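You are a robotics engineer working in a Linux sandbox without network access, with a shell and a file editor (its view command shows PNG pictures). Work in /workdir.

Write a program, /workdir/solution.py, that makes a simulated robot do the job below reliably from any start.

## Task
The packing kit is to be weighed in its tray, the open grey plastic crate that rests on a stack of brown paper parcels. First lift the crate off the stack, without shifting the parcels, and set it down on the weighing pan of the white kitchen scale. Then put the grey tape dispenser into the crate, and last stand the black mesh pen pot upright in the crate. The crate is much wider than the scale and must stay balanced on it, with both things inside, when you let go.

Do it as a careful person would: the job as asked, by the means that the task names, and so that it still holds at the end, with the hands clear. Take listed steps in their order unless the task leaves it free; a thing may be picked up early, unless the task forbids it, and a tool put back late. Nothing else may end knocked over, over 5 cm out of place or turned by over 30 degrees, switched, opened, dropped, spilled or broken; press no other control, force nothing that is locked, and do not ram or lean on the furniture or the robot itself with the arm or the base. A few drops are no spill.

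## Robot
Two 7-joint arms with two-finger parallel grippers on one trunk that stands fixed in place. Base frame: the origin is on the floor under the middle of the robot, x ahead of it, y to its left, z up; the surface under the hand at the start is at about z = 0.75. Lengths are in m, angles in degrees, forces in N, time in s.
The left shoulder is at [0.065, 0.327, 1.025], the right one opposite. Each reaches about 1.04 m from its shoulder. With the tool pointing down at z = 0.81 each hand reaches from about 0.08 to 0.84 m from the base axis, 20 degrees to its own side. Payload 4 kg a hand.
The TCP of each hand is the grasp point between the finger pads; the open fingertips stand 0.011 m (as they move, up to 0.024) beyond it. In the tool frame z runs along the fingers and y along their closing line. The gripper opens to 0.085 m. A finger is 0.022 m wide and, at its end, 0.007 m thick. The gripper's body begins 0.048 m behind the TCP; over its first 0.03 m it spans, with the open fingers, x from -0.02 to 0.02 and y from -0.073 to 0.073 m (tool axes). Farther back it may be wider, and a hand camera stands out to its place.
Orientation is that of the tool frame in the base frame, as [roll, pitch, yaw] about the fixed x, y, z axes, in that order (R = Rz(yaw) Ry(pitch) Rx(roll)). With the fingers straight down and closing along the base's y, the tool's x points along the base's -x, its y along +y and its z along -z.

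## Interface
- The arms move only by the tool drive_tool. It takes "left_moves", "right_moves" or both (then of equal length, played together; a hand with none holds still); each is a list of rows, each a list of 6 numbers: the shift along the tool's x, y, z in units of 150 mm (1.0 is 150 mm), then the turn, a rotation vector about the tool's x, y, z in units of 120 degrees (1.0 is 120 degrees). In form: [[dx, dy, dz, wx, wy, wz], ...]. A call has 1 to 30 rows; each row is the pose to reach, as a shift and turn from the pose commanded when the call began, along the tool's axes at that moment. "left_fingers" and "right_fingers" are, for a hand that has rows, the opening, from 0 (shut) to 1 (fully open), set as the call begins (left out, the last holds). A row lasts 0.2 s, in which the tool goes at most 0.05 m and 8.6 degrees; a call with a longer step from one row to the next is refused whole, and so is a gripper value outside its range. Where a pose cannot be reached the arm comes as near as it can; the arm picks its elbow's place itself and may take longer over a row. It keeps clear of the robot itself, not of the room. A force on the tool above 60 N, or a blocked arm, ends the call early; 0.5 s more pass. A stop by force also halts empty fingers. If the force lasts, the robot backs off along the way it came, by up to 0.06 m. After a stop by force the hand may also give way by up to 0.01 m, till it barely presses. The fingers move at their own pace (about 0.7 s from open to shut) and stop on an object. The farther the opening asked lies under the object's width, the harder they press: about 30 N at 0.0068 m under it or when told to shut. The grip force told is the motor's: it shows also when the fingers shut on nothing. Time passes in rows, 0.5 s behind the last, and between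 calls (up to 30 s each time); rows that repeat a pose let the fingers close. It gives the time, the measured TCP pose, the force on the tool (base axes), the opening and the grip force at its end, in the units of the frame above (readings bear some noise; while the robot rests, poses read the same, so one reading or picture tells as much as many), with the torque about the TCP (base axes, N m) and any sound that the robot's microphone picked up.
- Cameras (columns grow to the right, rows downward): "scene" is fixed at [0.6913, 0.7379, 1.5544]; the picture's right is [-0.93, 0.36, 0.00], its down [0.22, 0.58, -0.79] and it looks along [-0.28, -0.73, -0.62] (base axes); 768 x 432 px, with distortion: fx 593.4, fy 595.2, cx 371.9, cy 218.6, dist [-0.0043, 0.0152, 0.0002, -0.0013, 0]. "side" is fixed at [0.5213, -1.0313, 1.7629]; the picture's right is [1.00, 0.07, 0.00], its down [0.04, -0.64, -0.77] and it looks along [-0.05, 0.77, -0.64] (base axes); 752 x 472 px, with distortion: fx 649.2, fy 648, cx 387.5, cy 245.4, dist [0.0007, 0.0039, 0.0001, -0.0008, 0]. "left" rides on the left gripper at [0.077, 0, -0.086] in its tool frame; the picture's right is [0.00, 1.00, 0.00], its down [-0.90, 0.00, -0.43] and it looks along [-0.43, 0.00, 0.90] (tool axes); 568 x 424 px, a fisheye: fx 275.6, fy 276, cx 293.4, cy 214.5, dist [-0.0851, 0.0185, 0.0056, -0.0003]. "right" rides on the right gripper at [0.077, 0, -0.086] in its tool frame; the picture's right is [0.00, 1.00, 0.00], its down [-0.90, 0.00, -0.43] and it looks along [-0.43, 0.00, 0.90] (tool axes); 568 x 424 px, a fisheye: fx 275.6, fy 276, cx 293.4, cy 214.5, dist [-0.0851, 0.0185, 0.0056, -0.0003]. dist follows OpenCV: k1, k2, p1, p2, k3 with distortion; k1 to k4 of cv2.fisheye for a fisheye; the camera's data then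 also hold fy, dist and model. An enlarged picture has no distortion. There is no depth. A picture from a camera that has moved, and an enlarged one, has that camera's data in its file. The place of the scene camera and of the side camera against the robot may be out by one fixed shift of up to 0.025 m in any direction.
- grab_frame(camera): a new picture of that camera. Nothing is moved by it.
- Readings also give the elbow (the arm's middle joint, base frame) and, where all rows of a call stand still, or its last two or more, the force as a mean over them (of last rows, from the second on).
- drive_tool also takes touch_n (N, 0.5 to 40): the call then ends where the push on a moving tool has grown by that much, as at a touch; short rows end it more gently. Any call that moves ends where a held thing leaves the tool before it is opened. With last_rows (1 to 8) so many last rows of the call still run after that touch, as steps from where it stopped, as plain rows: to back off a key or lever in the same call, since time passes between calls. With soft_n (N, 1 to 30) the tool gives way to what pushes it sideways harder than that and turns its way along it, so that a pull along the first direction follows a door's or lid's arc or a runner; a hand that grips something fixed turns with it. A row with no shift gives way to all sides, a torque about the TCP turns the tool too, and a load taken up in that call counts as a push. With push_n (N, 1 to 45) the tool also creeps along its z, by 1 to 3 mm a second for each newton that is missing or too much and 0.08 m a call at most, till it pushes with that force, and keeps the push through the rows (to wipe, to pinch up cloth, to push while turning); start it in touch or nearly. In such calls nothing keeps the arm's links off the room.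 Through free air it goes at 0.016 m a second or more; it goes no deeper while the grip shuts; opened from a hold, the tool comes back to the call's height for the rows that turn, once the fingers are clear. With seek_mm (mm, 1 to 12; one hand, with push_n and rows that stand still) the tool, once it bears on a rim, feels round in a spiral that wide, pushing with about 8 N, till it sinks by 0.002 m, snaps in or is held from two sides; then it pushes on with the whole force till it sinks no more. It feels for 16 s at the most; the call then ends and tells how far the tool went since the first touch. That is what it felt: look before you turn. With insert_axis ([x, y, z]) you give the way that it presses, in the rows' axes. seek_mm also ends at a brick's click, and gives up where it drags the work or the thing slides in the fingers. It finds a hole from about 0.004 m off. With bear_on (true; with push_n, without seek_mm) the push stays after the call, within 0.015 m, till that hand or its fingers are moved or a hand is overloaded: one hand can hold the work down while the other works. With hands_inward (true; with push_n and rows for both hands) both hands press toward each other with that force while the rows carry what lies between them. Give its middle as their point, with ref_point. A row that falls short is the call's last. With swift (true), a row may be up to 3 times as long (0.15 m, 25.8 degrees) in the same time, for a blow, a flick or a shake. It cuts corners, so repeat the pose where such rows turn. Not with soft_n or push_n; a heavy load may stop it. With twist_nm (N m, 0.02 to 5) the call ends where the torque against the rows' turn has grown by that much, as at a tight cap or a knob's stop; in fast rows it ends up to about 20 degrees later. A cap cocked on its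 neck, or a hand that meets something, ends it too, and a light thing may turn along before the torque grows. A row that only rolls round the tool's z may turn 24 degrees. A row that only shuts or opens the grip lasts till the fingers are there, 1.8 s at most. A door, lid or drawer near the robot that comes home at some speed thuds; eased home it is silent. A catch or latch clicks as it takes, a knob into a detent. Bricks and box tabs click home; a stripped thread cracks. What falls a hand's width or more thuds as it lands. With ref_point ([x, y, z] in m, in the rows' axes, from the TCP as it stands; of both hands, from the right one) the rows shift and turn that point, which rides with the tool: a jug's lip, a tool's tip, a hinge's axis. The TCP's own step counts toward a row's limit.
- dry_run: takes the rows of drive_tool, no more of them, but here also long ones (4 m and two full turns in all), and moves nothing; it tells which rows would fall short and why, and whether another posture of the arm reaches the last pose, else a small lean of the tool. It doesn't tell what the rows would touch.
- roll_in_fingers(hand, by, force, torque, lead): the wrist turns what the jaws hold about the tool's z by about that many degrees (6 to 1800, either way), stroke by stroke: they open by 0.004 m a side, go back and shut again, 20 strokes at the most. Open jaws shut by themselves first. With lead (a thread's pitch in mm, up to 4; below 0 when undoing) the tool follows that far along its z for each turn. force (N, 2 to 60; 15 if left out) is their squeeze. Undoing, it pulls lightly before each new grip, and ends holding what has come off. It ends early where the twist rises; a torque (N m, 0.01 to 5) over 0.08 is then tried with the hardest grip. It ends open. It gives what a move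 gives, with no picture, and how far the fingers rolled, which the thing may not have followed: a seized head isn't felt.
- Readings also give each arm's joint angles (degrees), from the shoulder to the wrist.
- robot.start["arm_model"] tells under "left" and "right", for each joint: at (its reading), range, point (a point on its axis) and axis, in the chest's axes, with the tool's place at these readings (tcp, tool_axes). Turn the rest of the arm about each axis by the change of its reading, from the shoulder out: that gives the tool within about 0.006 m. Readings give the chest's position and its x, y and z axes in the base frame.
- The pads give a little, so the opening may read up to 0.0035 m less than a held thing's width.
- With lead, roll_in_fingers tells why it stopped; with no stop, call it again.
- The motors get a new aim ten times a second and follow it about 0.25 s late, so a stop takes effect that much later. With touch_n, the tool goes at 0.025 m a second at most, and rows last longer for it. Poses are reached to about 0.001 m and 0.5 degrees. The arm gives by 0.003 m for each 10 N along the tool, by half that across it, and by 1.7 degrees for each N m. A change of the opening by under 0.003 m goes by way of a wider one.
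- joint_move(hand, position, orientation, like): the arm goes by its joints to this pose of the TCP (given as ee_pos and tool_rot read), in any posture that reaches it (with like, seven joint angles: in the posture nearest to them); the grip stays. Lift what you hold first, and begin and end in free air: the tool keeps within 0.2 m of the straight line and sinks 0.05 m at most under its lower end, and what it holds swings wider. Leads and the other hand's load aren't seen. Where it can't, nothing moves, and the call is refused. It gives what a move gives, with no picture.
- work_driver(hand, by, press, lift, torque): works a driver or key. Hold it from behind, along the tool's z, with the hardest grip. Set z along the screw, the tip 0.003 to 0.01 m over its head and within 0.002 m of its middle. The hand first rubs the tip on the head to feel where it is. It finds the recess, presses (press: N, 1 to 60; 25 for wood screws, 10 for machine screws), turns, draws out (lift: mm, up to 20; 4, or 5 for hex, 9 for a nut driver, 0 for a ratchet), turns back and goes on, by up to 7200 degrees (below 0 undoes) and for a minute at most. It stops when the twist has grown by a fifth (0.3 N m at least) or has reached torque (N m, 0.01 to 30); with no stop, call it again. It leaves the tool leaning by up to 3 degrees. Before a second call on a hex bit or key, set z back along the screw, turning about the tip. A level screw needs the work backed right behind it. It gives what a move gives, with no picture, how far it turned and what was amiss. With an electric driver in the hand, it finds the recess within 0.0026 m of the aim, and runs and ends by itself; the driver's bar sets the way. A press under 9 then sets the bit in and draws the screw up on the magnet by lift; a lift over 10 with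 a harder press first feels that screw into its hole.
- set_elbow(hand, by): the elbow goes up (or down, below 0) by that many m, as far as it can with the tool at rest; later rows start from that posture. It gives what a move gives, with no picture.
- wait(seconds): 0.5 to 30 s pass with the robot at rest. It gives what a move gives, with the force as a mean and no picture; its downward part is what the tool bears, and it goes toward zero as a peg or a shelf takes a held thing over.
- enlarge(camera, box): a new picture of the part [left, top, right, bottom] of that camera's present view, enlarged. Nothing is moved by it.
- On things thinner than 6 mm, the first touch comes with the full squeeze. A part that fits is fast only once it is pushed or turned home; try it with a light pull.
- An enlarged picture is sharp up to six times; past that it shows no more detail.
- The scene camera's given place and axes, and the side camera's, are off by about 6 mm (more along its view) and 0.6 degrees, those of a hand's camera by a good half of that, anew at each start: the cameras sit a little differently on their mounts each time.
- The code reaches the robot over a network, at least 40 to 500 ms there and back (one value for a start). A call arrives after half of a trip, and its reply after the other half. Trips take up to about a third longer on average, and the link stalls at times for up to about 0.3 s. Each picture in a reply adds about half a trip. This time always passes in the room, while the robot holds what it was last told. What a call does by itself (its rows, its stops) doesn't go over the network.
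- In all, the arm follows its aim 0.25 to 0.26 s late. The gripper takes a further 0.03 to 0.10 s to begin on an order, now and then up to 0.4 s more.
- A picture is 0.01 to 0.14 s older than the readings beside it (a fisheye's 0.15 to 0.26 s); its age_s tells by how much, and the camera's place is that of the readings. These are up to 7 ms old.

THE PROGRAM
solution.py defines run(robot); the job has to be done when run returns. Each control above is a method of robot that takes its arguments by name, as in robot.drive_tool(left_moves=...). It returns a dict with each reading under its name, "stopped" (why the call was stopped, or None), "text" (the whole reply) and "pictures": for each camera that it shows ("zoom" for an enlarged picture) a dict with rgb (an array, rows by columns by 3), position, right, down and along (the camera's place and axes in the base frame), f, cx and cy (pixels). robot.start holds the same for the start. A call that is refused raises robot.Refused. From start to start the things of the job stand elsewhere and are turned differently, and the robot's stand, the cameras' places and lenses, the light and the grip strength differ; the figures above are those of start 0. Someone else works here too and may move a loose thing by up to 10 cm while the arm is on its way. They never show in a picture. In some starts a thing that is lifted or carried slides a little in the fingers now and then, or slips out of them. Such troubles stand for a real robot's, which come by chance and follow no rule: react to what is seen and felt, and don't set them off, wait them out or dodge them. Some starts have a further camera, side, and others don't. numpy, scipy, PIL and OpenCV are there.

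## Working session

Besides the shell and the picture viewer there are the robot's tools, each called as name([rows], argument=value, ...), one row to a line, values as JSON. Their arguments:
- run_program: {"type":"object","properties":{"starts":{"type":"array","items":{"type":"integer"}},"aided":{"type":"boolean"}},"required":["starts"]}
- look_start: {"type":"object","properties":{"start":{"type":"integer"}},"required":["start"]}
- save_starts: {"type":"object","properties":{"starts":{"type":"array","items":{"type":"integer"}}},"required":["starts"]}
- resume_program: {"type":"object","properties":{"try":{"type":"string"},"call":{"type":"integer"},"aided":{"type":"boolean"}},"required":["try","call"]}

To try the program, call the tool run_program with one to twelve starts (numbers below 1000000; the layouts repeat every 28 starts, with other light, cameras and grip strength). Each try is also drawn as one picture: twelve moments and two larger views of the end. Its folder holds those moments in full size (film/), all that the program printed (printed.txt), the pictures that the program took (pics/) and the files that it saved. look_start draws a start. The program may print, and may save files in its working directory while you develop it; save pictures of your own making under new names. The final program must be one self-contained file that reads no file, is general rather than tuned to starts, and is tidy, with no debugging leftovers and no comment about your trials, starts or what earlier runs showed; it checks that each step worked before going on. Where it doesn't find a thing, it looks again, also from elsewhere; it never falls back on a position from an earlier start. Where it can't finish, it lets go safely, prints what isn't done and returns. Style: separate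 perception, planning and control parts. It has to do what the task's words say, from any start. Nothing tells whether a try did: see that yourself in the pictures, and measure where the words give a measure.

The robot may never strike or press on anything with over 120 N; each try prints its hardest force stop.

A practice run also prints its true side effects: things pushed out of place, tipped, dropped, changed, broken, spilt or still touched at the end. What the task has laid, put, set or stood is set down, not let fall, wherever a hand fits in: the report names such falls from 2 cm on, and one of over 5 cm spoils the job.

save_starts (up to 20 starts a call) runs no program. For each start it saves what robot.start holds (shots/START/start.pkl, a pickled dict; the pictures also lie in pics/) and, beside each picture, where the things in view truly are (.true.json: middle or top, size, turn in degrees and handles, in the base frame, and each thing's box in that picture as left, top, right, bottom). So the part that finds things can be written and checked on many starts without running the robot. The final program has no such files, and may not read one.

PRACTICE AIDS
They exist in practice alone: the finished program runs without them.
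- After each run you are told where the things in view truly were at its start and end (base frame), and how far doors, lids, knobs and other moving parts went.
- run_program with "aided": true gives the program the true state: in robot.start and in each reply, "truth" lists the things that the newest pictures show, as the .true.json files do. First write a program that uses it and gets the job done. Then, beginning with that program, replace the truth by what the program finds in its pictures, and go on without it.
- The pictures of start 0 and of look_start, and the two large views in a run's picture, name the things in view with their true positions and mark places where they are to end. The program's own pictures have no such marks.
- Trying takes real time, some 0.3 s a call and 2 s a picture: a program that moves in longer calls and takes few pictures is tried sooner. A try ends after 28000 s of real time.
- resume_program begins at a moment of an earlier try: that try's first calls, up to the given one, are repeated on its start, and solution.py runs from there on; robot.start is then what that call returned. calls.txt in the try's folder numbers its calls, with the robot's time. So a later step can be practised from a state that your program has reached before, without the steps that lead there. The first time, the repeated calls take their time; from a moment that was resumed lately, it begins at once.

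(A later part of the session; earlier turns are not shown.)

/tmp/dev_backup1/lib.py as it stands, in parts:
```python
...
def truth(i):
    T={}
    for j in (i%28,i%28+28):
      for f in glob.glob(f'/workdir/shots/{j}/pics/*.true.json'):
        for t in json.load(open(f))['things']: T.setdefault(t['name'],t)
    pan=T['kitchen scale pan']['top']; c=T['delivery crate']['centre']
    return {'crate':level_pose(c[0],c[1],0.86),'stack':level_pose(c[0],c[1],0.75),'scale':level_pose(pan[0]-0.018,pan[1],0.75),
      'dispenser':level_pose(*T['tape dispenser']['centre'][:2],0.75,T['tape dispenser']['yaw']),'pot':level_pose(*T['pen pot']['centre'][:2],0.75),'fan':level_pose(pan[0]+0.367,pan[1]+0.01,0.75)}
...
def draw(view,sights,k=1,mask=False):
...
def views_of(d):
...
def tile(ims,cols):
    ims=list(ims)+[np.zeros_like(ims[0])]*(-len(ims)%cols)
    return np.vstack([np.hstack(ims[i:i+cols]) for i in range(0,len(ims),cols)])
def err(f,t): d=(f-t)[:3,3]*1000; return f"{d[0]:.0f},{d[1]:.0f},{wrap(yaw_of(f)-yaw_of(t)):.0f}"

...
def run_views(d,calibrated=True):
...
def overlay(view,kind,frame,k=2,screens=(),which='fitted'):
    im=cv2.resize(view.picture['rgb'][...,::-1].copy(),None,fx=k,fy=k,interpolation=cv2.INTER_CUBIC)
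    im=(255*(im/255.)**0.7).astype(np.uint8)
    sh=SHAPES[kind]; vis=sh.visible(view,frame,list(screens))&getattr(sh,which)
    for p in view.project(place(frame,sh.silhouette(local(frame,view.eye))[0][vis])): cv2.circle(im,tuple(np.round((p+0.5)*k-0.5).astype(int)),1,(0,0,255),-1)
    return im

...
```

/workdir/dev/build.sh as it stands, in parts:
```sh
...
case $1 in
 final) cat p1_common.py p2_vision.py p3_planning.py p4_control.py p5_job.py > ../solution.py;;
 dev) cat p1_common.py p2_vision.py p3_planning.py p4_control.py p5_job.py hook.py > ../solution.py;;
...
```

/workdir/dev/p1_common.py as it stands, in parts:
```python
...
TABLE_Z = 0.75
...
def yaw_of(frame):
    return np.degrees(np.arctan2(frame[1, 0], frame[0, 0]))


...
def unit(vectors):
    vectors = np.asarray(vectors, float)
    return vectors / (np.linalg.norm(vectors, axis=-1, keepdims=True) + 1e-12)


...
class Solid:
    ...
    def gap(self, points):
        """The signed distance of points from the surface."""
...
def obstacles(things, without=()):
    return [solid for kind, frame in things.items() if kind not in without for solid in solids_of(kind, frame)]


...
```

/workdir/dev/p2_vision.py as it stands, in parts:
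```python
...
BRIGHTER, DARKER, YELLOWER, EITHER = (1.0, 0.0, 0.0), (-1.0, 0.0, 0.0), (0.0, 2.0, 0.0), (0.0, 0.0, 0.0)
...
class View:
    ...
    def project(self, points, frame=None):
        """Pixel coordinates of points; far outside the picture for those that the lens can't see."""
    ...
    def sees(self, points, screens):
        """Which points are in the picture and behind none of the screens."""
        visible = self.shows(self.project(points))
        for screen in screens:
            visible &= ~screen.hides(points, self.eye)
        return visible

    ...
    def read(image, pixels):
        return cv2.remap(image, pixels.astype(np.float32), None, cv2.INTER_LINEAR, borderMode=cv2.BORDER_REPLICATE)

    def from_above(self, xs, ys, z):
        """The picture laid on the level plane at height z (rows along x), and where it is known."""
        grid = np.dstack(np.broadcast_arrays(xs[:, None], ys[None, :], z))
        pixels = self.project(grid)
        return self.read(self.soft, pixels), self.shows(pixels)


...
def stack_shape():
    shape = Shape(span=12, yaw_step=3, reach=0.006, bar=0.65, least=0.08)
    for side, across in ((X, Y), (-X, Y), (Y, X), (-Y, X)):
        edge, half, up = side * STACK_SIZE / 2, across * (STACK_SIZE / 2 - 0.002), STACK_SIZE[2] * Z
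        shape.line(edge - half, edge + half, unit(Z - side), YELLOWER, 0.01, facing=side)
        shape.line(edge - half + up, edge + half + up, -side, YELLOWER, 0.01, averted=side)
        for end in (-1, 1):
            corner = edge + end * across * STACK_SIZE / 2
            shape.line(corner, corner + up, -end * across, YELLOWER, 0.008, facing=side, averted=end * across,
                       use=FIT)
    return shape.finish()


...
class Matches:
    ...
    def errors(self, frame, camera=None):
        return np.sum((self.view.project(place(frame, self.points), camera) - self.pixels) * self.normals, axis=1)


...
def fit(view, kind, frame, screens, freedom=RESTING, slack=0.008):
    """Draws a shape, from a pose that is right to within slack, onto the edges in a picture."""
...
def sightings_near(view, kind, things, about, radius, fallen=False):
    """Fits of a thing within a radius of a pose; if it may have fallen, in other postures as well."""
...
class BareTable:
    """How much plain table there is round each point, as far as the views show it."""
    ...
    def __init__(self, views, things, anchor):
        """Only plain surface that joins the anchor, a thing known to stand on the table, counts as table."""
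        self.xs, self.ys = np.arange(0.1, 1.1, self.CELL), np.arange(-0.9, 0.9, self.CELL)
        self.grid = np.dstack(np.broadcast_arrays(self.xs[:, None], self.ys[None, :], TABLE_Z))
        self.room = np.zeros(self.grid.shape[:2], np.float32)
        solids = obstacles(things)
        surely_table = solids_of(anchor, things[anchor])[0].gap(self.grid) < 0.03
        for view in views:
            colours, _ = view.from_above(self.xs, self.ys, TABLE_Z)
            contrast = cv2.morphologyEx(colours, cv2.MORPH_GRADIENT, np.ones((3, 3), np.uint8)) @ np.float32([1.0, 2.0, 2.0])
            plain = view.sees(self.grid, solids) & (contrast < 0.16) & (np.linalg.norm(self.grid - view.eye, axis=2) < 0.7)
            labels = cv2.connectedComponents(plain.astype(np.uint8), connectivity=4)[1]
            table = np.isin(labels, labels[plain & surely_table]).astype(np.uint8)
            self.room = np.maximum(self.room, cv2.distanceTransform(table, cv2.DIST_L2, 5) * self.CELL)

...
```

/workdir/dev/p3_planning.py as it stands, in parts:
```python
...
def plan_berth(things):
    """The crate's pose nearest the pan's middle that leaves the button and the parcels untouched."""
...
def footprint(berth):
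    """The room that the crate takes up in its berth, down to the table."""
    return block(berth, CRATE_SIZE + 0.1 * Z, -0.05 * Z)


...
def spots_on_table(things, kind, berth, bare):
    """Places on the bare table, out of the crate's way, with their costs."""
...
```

```bash
cd /workdir; cat > dev/t_bare.py <<'E'
exec(open('/workdir/dev/lib.py').read())
d,kind,anchor,n=sys.argv[1],sys.argv[2],sys.argv[3],int(sys.argv[4])
V=run_views(d)[:n]; T=truth(int(d.split('start')[1])); berth=plan_berth(T)
b=BareTable(V,T,anchor)
ims=[]
for v in V:
    c,k=v.from_above(b.xs,b.ys,TABLE_Z); g=np.dstack(np.broadcast_arrays(b.xs[:,None],b.ys[None,:],TABLE_Z))
    im=cv2.remap(v.picture['rgb'][...,::-1].copy(),v.project(g).astype(np.float32),None,cv2.INTER_LINEAR); im=(255*(im/255.)**0.6).astype(np.uint8)
    one=BareTable([v],T,anchor); im[one.room>0,1]=np.minimum(255,im[one.room>0,1].astype(int)+70); ims.append(im[::-1,::-1])
im=np.dstack([np.clip(b.room*2500,0,255).astype(np.uint8)]*3); im[footprint(berth).gap(b.grid)<0,2]=200
fr,co=spots_on_table(T,kind,berth,b); print(len(fr),np.round(co[:3],2),[ (np.round(f[:2,3],3).tolist(),round(yaw_of(f))) for f in fr[:3]])
ims.append(im[::-1,::-1])
cv2.imwrite('/workdir/dev/s1.png',cv2.resize(tile(ims,3),None,fx=1.4,fy=1.4))
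E
python3 dev/t_bare.py 010_start0 dispenser scale 7
python3 - <<'E'
exec(open('/workdir/dev/lib.py').read())
V=views_of('/workdir/runs/010_start23')[:6]; T=truth(23)
for v in V[:4]:
    S=list(sightings_near(v,'stack',{k:T[k] for k in ('crate','scale')},T['crate'],0.04)); s=fit(v,'stack',T['stack'],obstacles({k:T[k] for k in ('crate','scale')}))
    print([(round(float(x.score),2),round(float(x.seen),2),err(x.frame,T['stack'])) for x in S],round(s.score,2),round(s.seen,2))
cv2.imwrite('/workdir/dev/s2.png',tile([overlay(v,'stack',T['stack'],k=1,screens=obstacles({k:T[k] for k in ('crate','scale')})) for v in V],3))
E
```

```text
866 [3.39 3.39 3.42] [([0.82, -0.405], 105), ([0.82, -0.405], -75), ([0.835, -0.39], 90)]
[(0.46, 0.1, '-10,-1,0')] 0.46 0.09
[(0.12, 0.01, '-33,-3,1')] 0.0 0.0
[(0.46, 0.04, '-10,0,4')] 0.93 0.05
[] 0.0 0.0
```

View /workdir/dev/s1.png

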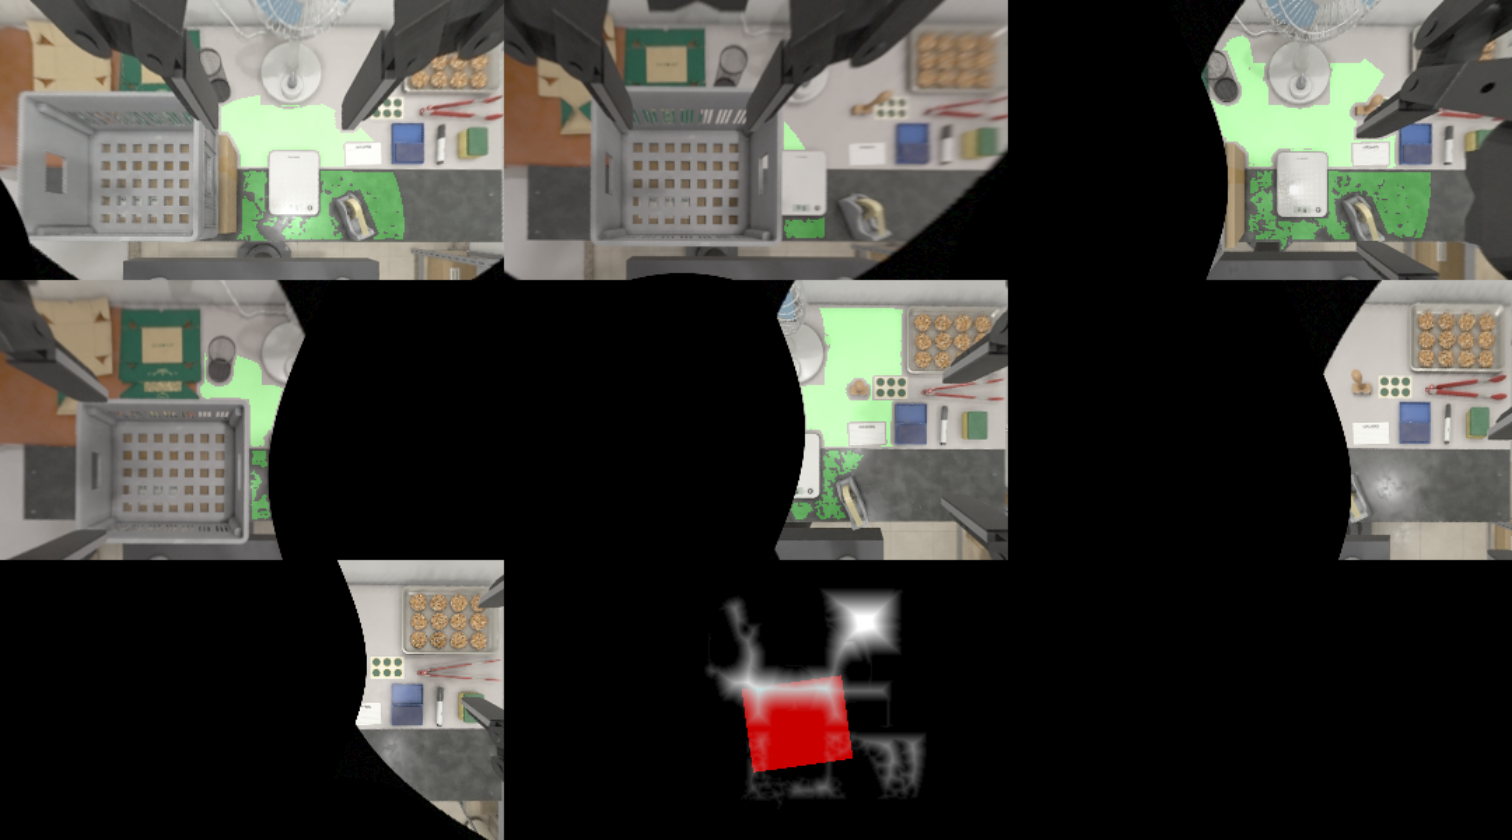

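View /workdir/dev/s2.png

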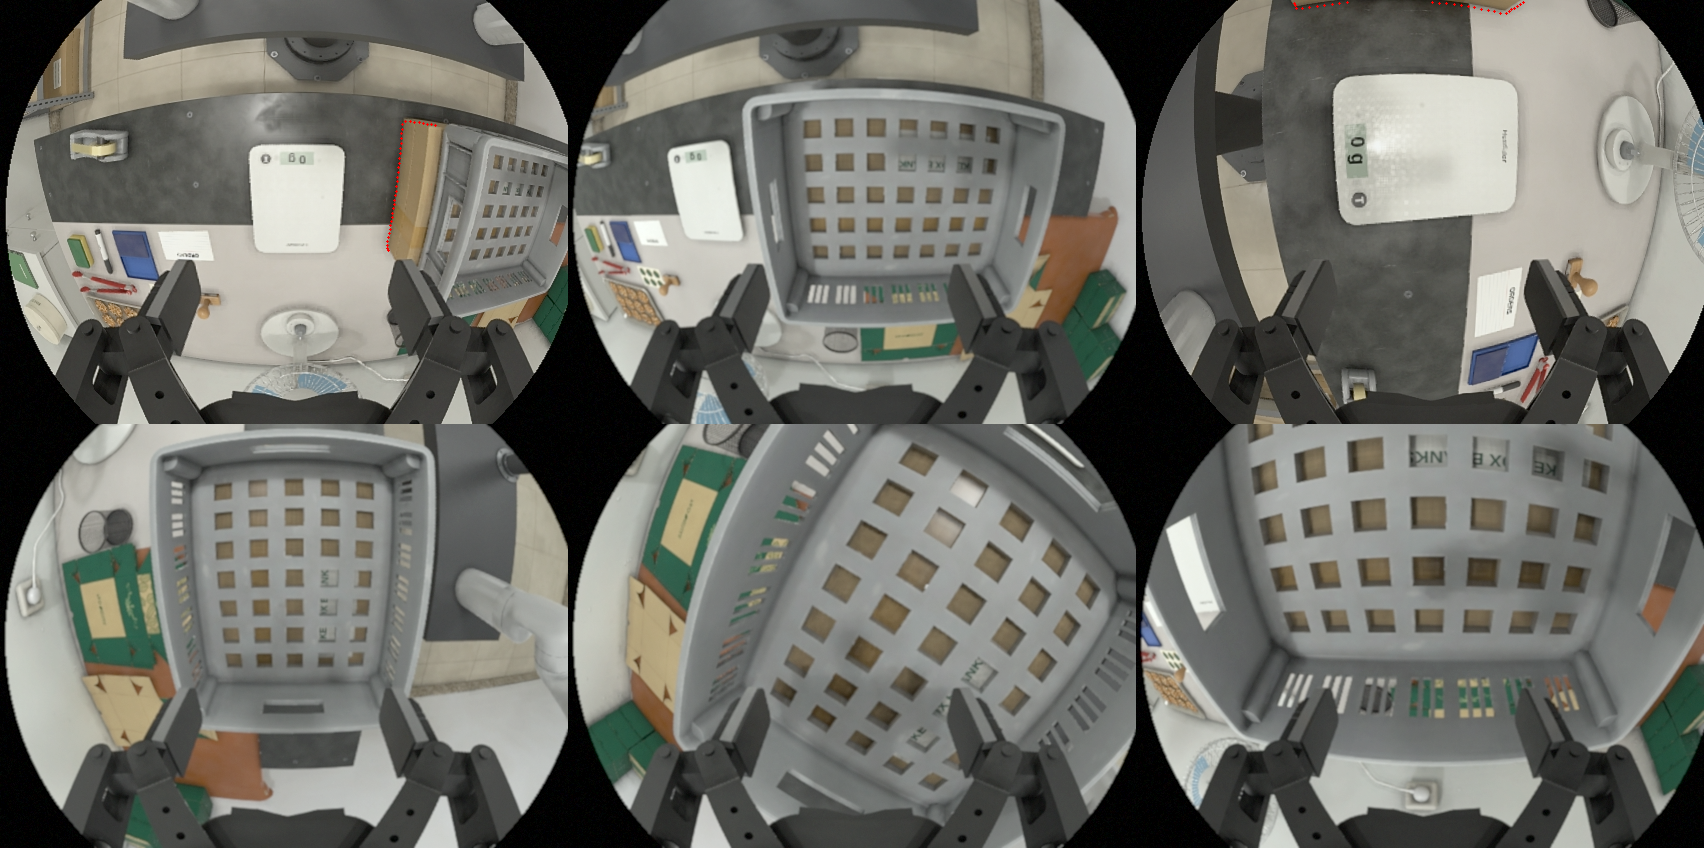

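```bash
cd /workdir; python3 - <<'E'
exec(open('/workdir/dev/lib.py').read())
V=views_of('/workdir/runs/010_start23')[:6]; T=truth(23)
v=V[0]; scr=obstacles({k:T[k] for k in ('crate','scale')})
s=fit(v,'stack',T['stack'],scr); m=s.matches
print(s.frame.round(4)); print(np.c_[m.points,m.weights,m.errors(s.frame)].round(2).tolist())
im=draw(v,[s],k=4)[400:1100,1400:2000]
y=np.clip((v.sharp[...,1]+0.1)*350,0,255).astype(np.uint8); y=cv2.resize(y,None,fx=4,fy=4)[400:1100,1400:2000]
cv2.imwrite('dev/s2.png',np.hstack([im,np.dstack([y]*3)]))
E
```

```text
[[ 1.     -0.0061  0.0014  0.4574]
 [ 0.0061  1.     -0.0023  0.3035]
 [-0.0014  0.0023  1.      0.7421]
 [ 0.      0.      0.      1.    ]]
[[-0.14, -0.19, 0.0, 0.0, 2.24], [-0.14, -0.18, 0.0, 0.0, 2.24], [-0.14, -0.17, 0.0, 0.0, 2.25], [-0.14, -0.16, 0.0, 1.0, 0.19], [-0.14, -0.15, 0.0, 1.0, -0.38], [-0.14, -0.14, 0.0, 1.0, -0.19], [-0.14, -0.13, 0.0, 1.0, -0.07], [-0.14, -0.12, 0.0, 1.0, 0.2], [-0.14, -0.11, 0.0, 1.0, 0.04], [-0.14, -0.1, 0.0, 0.0, 2.26], [-0.14, -0.09, 0.0, 0.0, 2.27], [-0.14, -0.08, 0.0, 0.0, 1.77], [-0.14, -0.07, 0.0, 0.0, 1.77], [-0.14, -0.06, 0.0, 0.0, 1.77], [-0.14, -0.05, 0.0, 0.0, 1.77], [-0.14, -0.04, 0.0, 0.0, 1.78], [-0.14, -0.03, 0.0, 0.0, 1.78], [-0.14, -0.02, 0.0, 0.0, 1.78], [-0.14, -0.01, 0.0, 0.0, 1.78], [-0.14, -0.0, 0.0, 0.0, 1.78], [-0.14, 0.0, 0.0, 0.0, 1.79], [-0.14, 0.01, 0.0, 0.0, 1.79], [-0.14, 0.02, 0.0, 0.0, 1.79], [-0.14, 0.03, 0.0, 0.0, 0.69], [-0.14, 0.04, 0.0, 0.0, 0.58], [-0.14, 0.05, 0.0, 0.0, 0.62], [-0.14, 0.06, 0.0, 0.0, 1.8], [-0.14, 0.07, 0.0, 0.0, 1.8], [-0.14, 0.08, 0.0, 0.0, 1.8], [-0.14, 0.09, 0.0, 0.0, 1.8], [-0.14, 0.1, 0.0, 0.0, 1.8], [-0.14, 0.11, 0.0, 0.0, 1.81], [-0.14, 0.12, 0.0, 0.0, 1.81], [-0.14, 0.13, 0.0, 0.0, 0.86], [-0.14, 0.14, 0.0, 0.0, 1.81], [-0.14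, 0.15, 0.0, 0.0, 1.81], [-0.14, 0.16, 0.0, 0.0, 2.31], [-0.14, 0.17, 0.0, 0.0, 2.32], [-0.14, 0.18, 0.0, 0.0, 1.0], [-0.14, 0.19, 0.0, 0.0, 1.06], [-0.14, 0.2, 0.0, 0.0, 2.33], [-0.14, 0.2, 0.01, 0.0, 2.33], [-0.14, 0.2, 0.02, 0.0, 2.33], [-0.14, 0.2, 0.03, 0.0, 2.33], [-0.13, -0.2, 0.0, 1.0, -0.46], [-0.12, -0.2, 0.0, 1.0, -0.23], [-0.11, -0.2, 0.0, 1.0, -0.28], [-0.1, -0.2, 0.0, 1.0, -0.45], [-0.09, -0.2, 0.0, 1.0, -0.33], [-0.08, -0.2, 0.0, 1.0, -0.33], [-0.07, -0.2, 0.0, 1.0, -0.51], [-0.06, -0.2, 0.0, 1.0, -0.02], [-0.05, -0.2, 0.0, 1.0, 0.5], [-0.04, -0.2, 0.0, 1.0, 0.42], [-0.03, -0.2, 0.0, 1.0, 0.48], [-0.02, -0.2, 0.0, 1.0, 0.08], [-0.01, -0.2, 0.0, 1.0, 0.29], [-0.0, -0.2, 0.0, 1.0, 0.23], [0.0, -0.2, 0.0, 1.0, 0.56], [0.01, -0.2, 0.0, 1.0, 0.79], [0.02, -0.2, 0.0, 1.0, 0.81], [0.03, -0.2, 0.0, 1.0, 0.67], [0.04, -0.2, 0.0, 1.0, 0.5], [0.05, -0.2, 0.0, 1.0, 0.42], [0.06, -0.2, 0.0, 1.0, 0.6], [0.07, -0.2, 0.0, 1.0, 0.76], [0.08, -0.2, 0.0, 1.0, -0.52], [0.09, -0.2, 0.0, 1.0, -0.78], [0.1, -0.2, 0.0, 1.0, -0.7], [0.11, -0.2, 0.0, 1.0, -0.61], [0.12, -0.2, 0.0, 1.0, -0.72], [0.13, -0.2, 0.0, 1.0, -0.77], [0.14, -0.2, 0.0, 1.0, -0.41], [0.14, -0.2, 0.01, 1.0, -0.02], [0.14, -0.2, 0.02, 1.0, 0.05]]
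```

View /workdir/dev/s2.png

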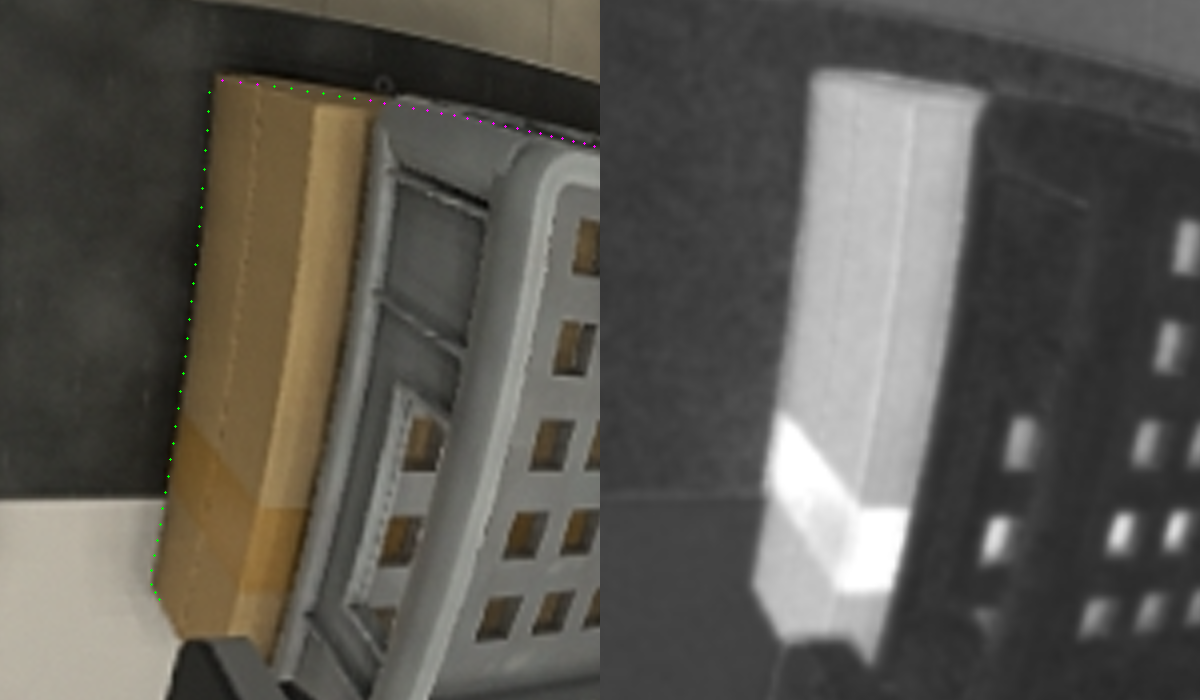

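```bash
cd /workdir; for d in runs/003* runs/004* runs/005*; do echo $d; ls $d; tail -5 $d/printed.txt | cut -c1-200; done; ls pics | head; grep -rn -i "side effect" runs --include=*.txt -l | head
```

```text
runs/003_start12
calls.txt
film.png
printed.txt
solution.py
    right [0.5077, -0.2764, 1.0514] [180.0, 0.0, 179.9] F [0.3, 0.1, 0.0] T [-0.01, 0.01, -0.01] w 0.0514 0.0 J [-30.7, 32.8, -65.1, 79.8, 29.5, 85.6, 147.0]
move t 36.4 None []
    left [0.5091, 0.2977, 1.1005] [179.9, -0.1, 180.0] F [-0.7, 0.5, 0.0] T [-0.06, -0.02, 0.0] w 0.0511 0.0 J [-32.9, 32.5, -68.7, 71.9, 30.2, 94.5, 150.2]
    right [0.5086, -0.0992, 1.0471] [180.0, -0.2, 179.9] F [-0.2, 0.4, 0.0] T [-0.01, -0.02, -0.02] w 0.0514 0.0 J [-1.9, 38.4, -58.8, 68.8, 31.9, 89.3, 128.9]
[{"name": "delivery crate", "centre": [0.508, -0.099, 0.828], "size": [0.36, 0.3, 0.12], "yaw": -90.0, "tilt": 0, "foot_top_z": [0.768, 0.889], "handles": [[0.509, 0.076, 0.873], [0.508, -0.274, 0.873
runs/004_start12
calls.txt
film.png
printed.txt
solution.py
   {'name': 'delivery crate', 'centre': [0.556, -0.106, 0.828], 'size': [0.36, 0.3, 0.12], 'yaw': -90.0, 'tilt': 0, 'foot_top_z': [0.767, 0.889], 'handles': [[0.557, 0.069, 0.873], [0.554, -0.281, 0.8
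0.055 -0.005 [-2.9, -2.3, -2.7] [1.6, 4.2, -1.6] [0.563, 0.0704, 0.8727] [0.5631, -0.2796, 0.8722] None
   {'name': 'delivery crate', 'centre': [0.562, -0.105, 0.828], 'size': [0.36, 0.3, 0.12], 'yaw': -90.0, 'tilt': 0, 'foot_top_z': [0.768, 0.888], 'handles': [[0.564, 0.07, 0.873], [0.561, -0.28, 0.873
0.062 -0.005 [-2.1, -3.1, -1.7] [1.4, 2.0, 0.5] [0.5704, 0.0702, 0.8722] [0.571, -0.2798, 0.8722] None
   {'name': 'delivery crate', 'centre': [0.57, -0.105, 0.828], 'size': [0.36, 0.3, 0.12], 'yaw': -90.0, 'tilt': 0, 'foot_top_z': [0.768, 0.888], 'handles': [[0.571, 0.07, 0.873], [0.569, -0.28, 0.873]
runs/005_start12
calls.txt
film.png
printed.txt
solution.py
{'name': 'pen pot', 'centre': [0.828, 0.163, 0.828], 'size': [0.08, 0.08, 0.098], 'yaw': 75.0, 'tilt': 1, 'foot_top_z': [0.779, 0.878]}
move t 58.1 None []
    left [0.7245, 0.1602, 1.0008] [-179.9, 29.9, -179.9] F [-1.0, -0.2, -0.6] T [0.07, 0.0, -0.02] w 0.0076 40.9 J [-4.4, 42.0, -44.5, 72.9, 51.6, 54.5, 131.0]
    right [0.4508, -0.2485, 0.95] [-179.8, -0.2, -179.7] F [0.2, 0.4, -6.3] T [0.03, -0.04, 0.02] w 0.0579 40.7 J [-15.7, 22.8, -37.4, 102.2, 15.9, 60.5, 152.7]
{'name': 'pen pot', 'centre': [0.727, 0.125, 0.96], 'size': [0.08, 0.08, 0.098], 'yaw': 75.0, 'tilt': 1, 'foot_top_z': [0.91, 1.01]}
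```

```bash
cd /workdir; tail -3 runs/003_start12/calls.txt | cut -c1-150; cat > solution.py <<'E'
def run(robot):
    robot.wait(seconds=1.0)
E
```

```text
19 36.4 s drive_tool
20 36.6 s grab_frame
21 36.8 s enlarge
```

resume_program(try="003_start12", call=19, aided=true)

```text
start 12: the program ran to its end; ended at 38 s after 1 calls; force stops 0; side effects: none; picture: runs/011_start12/film.png
truly, at the start (base frame, m): delivery crate middle [0.46, 0.3, 0.92], turned -90.0 degrees; kitchen scale pan top [0.508, -0.1, 0.768], turned -90.0 degrees; tape dispenser middle [0.406, -0.569, 0.786], turned -40.0 degrees; crate top [0.46, 0.3, 0.872], turned -90.0 degrees; pen pot middle [0.825, 0.159, 0.799], turned 75.0 degrees; wrapped pack of box blanks middle [0.46, 0.3, 0.832], turned -90.0 degrees; wrapped pack of box blanks middle [0.46, 0.3, 0.777], turned -90.0 degrees; kitchen scale tare button middle [0.404, -0.155, 0.769], slid to -0.0 (shut 0.0, open 0.002); kitchen scale middle [0.49, -0.1, 0.759], turned -90.0 degrees
truly, at the end (base frame, m): delivery crate middle [0.508, -0.1, 0.828], turned -90.0 degrees; kitchen scale pan top [0.508, -0.1, 0.768], turned -90.0 degrees; tape dispenser middle [0.406, -0.569, 0.786], turned -40.0 degrees; crate top [0.508, -0.1, 0.78], turned -90.0 degrees; pen pot middle [0.825, 0.159, 0.799], turned 75.0 degrees; wrapped pack of box blanks middle [0.459, 0.306, 0.832], turned -90.0 degrees; kitchen scale middle [0.49, -0.1, 0.759], turned -90.0 degrees; kitchen scale tare button middle [0.404, -0.155, 0.767], slid to 0.002 (shut 0.0, open 0.002); wrapped pack of box blanks middle [0.46, 0.3, 0.777], turned -90.0 degrees; desk fan vanes middle [0.843, -0.09, 1.015], turned to -0.0 degrees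 (shut 0.0, open 180.0); top green box blank tuck flap middle [0.648, 0.363, 0.758], turned to -0.1 degrees (shut 90.0, open 0.0); desk fan speed dial middle [0.815, -0.09, 0.797], turned to 0.0 degrees (shut 0.0, open 120.0); order card middle [0.6, -0.35, 0.75], turned -88.0 degrees; top green box blank left dust flap middle [0.72, 0.275, 0.758], turned to 0.0 degrees (shut 90.0, open 0.0); top green box blank lid middle [0.718, 0.364, 0.758], turned to 0.0 degrees (shut 90.0, open 0.0); desk fan middle [0.885, -0.09, 0.949], turned -90.0 degrees
truly, parts that move: kitchen scale tare button slides from 0 (shut) to 2 (open) mm: -0 at the start, -0 to 2 on the way, 2 at the end; desk fan vanes turns from 0 (shut) to 180 (open) degrees: -0 at the start, -0 to -0 on the way, -0 at the end; top green box blank left dust flap turns from 90 (shut) to 0 (open) degrees: 0 at the start, 0 to 0 on the way, 0 at the end; top green box blank left back hook flap turns from 90 (shut) to 0 (open) degrees: -0 at the start, -0 to -0 on the way, -0 at the end; top green box blank lid turns from 90 (shut) to 0 (open) degrees: 0 at the start, 0 to 0 on the way, 0 at the end; top green box blank tuck flap turns from 90 (shut) to 0 (open) degrees: -0.1 at the start, -0.1 to -0.1 on the way, -0.1 at the end; ink pad lid turns from 0 (shut) to 180 (open) degrees: 180 at the start, 180 to 180 on the way, 180 at the end; desk fan speed dial turns from 0 (shut) to 120 (open) degrees: 0 at the start, 0 to 0 on the way, 0 at the end
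```

```bash
cd /workdir
cat > dev/ed.py <<'E'
def edit(p, pairs):
    p='/workdir/dev/'+p; s=open(p).read()
    for a,b in pairs:
        assert s.count(a)==1,(p,a,s.count(a))
        s=s.replace(a,b)
    open(p,'w').write(s)
E
python3 - <<'E'
exec(open('/workdir/dev/ed.py').read())
edit('p2_vision.py',[
("unit(Z - side), YELLOWER, 0.01, facing=side)","unit(Z - side), YELLOWER, 0.01, facing=side - 0.15 * Z)"),
("""            contrast = cv2.morphologyEx(colours, cv2.MORPH_GRADIENT, np.ones((3, 3), np.uint8)) @ np.float32([1.0, 2.0, 2.0])
            plain = view.sees(self.grid, solids) & (contrast < 0.16) & (np.linalg.norm(self.grid - view.eye, axis=2) < 0.7)
""","""            colours = cv2.GaussianBlur(colours, (0, 0), 0.8)
            steps = cv2.morphologyEx(colours, cv2.MORPH_GRADIENT, np.ones((3, 3), np.uint8))
            grain = 0.08 + 6.0 / np.exp(colours[..., 0])
            plain = (view.sees(self.grid, solids) & (steps @ np.float32([1.0, 2.0, 2.0]) < grain)
                     & (np.linalg.norm(self.grid - view.eye, axis=2) < 0.7))
"""),
])
E
python3 dev/t_bare.py 010_start0 dispenser scale 5; cp dev/s1.png /tmp/a.png;  python3 dev/t_bare.py 009_start22 dispenser scale 5; python3 -c "
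import cv2,numpy as np
cv2.imwrite('/workdir/dev/s1.png',np.vstack([cv2.imread('/tmp/a.png'),cv2.imread('/workdir/dev/s1.png')]))"
```

```text
900 [1.02 1.02 1.02] [([0.37, -0.495], -135), ([0.37, -0.495], 45), ([0.355, -0.495], 45)]
900 [0.97 0.97 0.97] [([0.415, -0.51], -60), ([0.415, -0.51], 120), ([0.4, -0.495], -75)]
```

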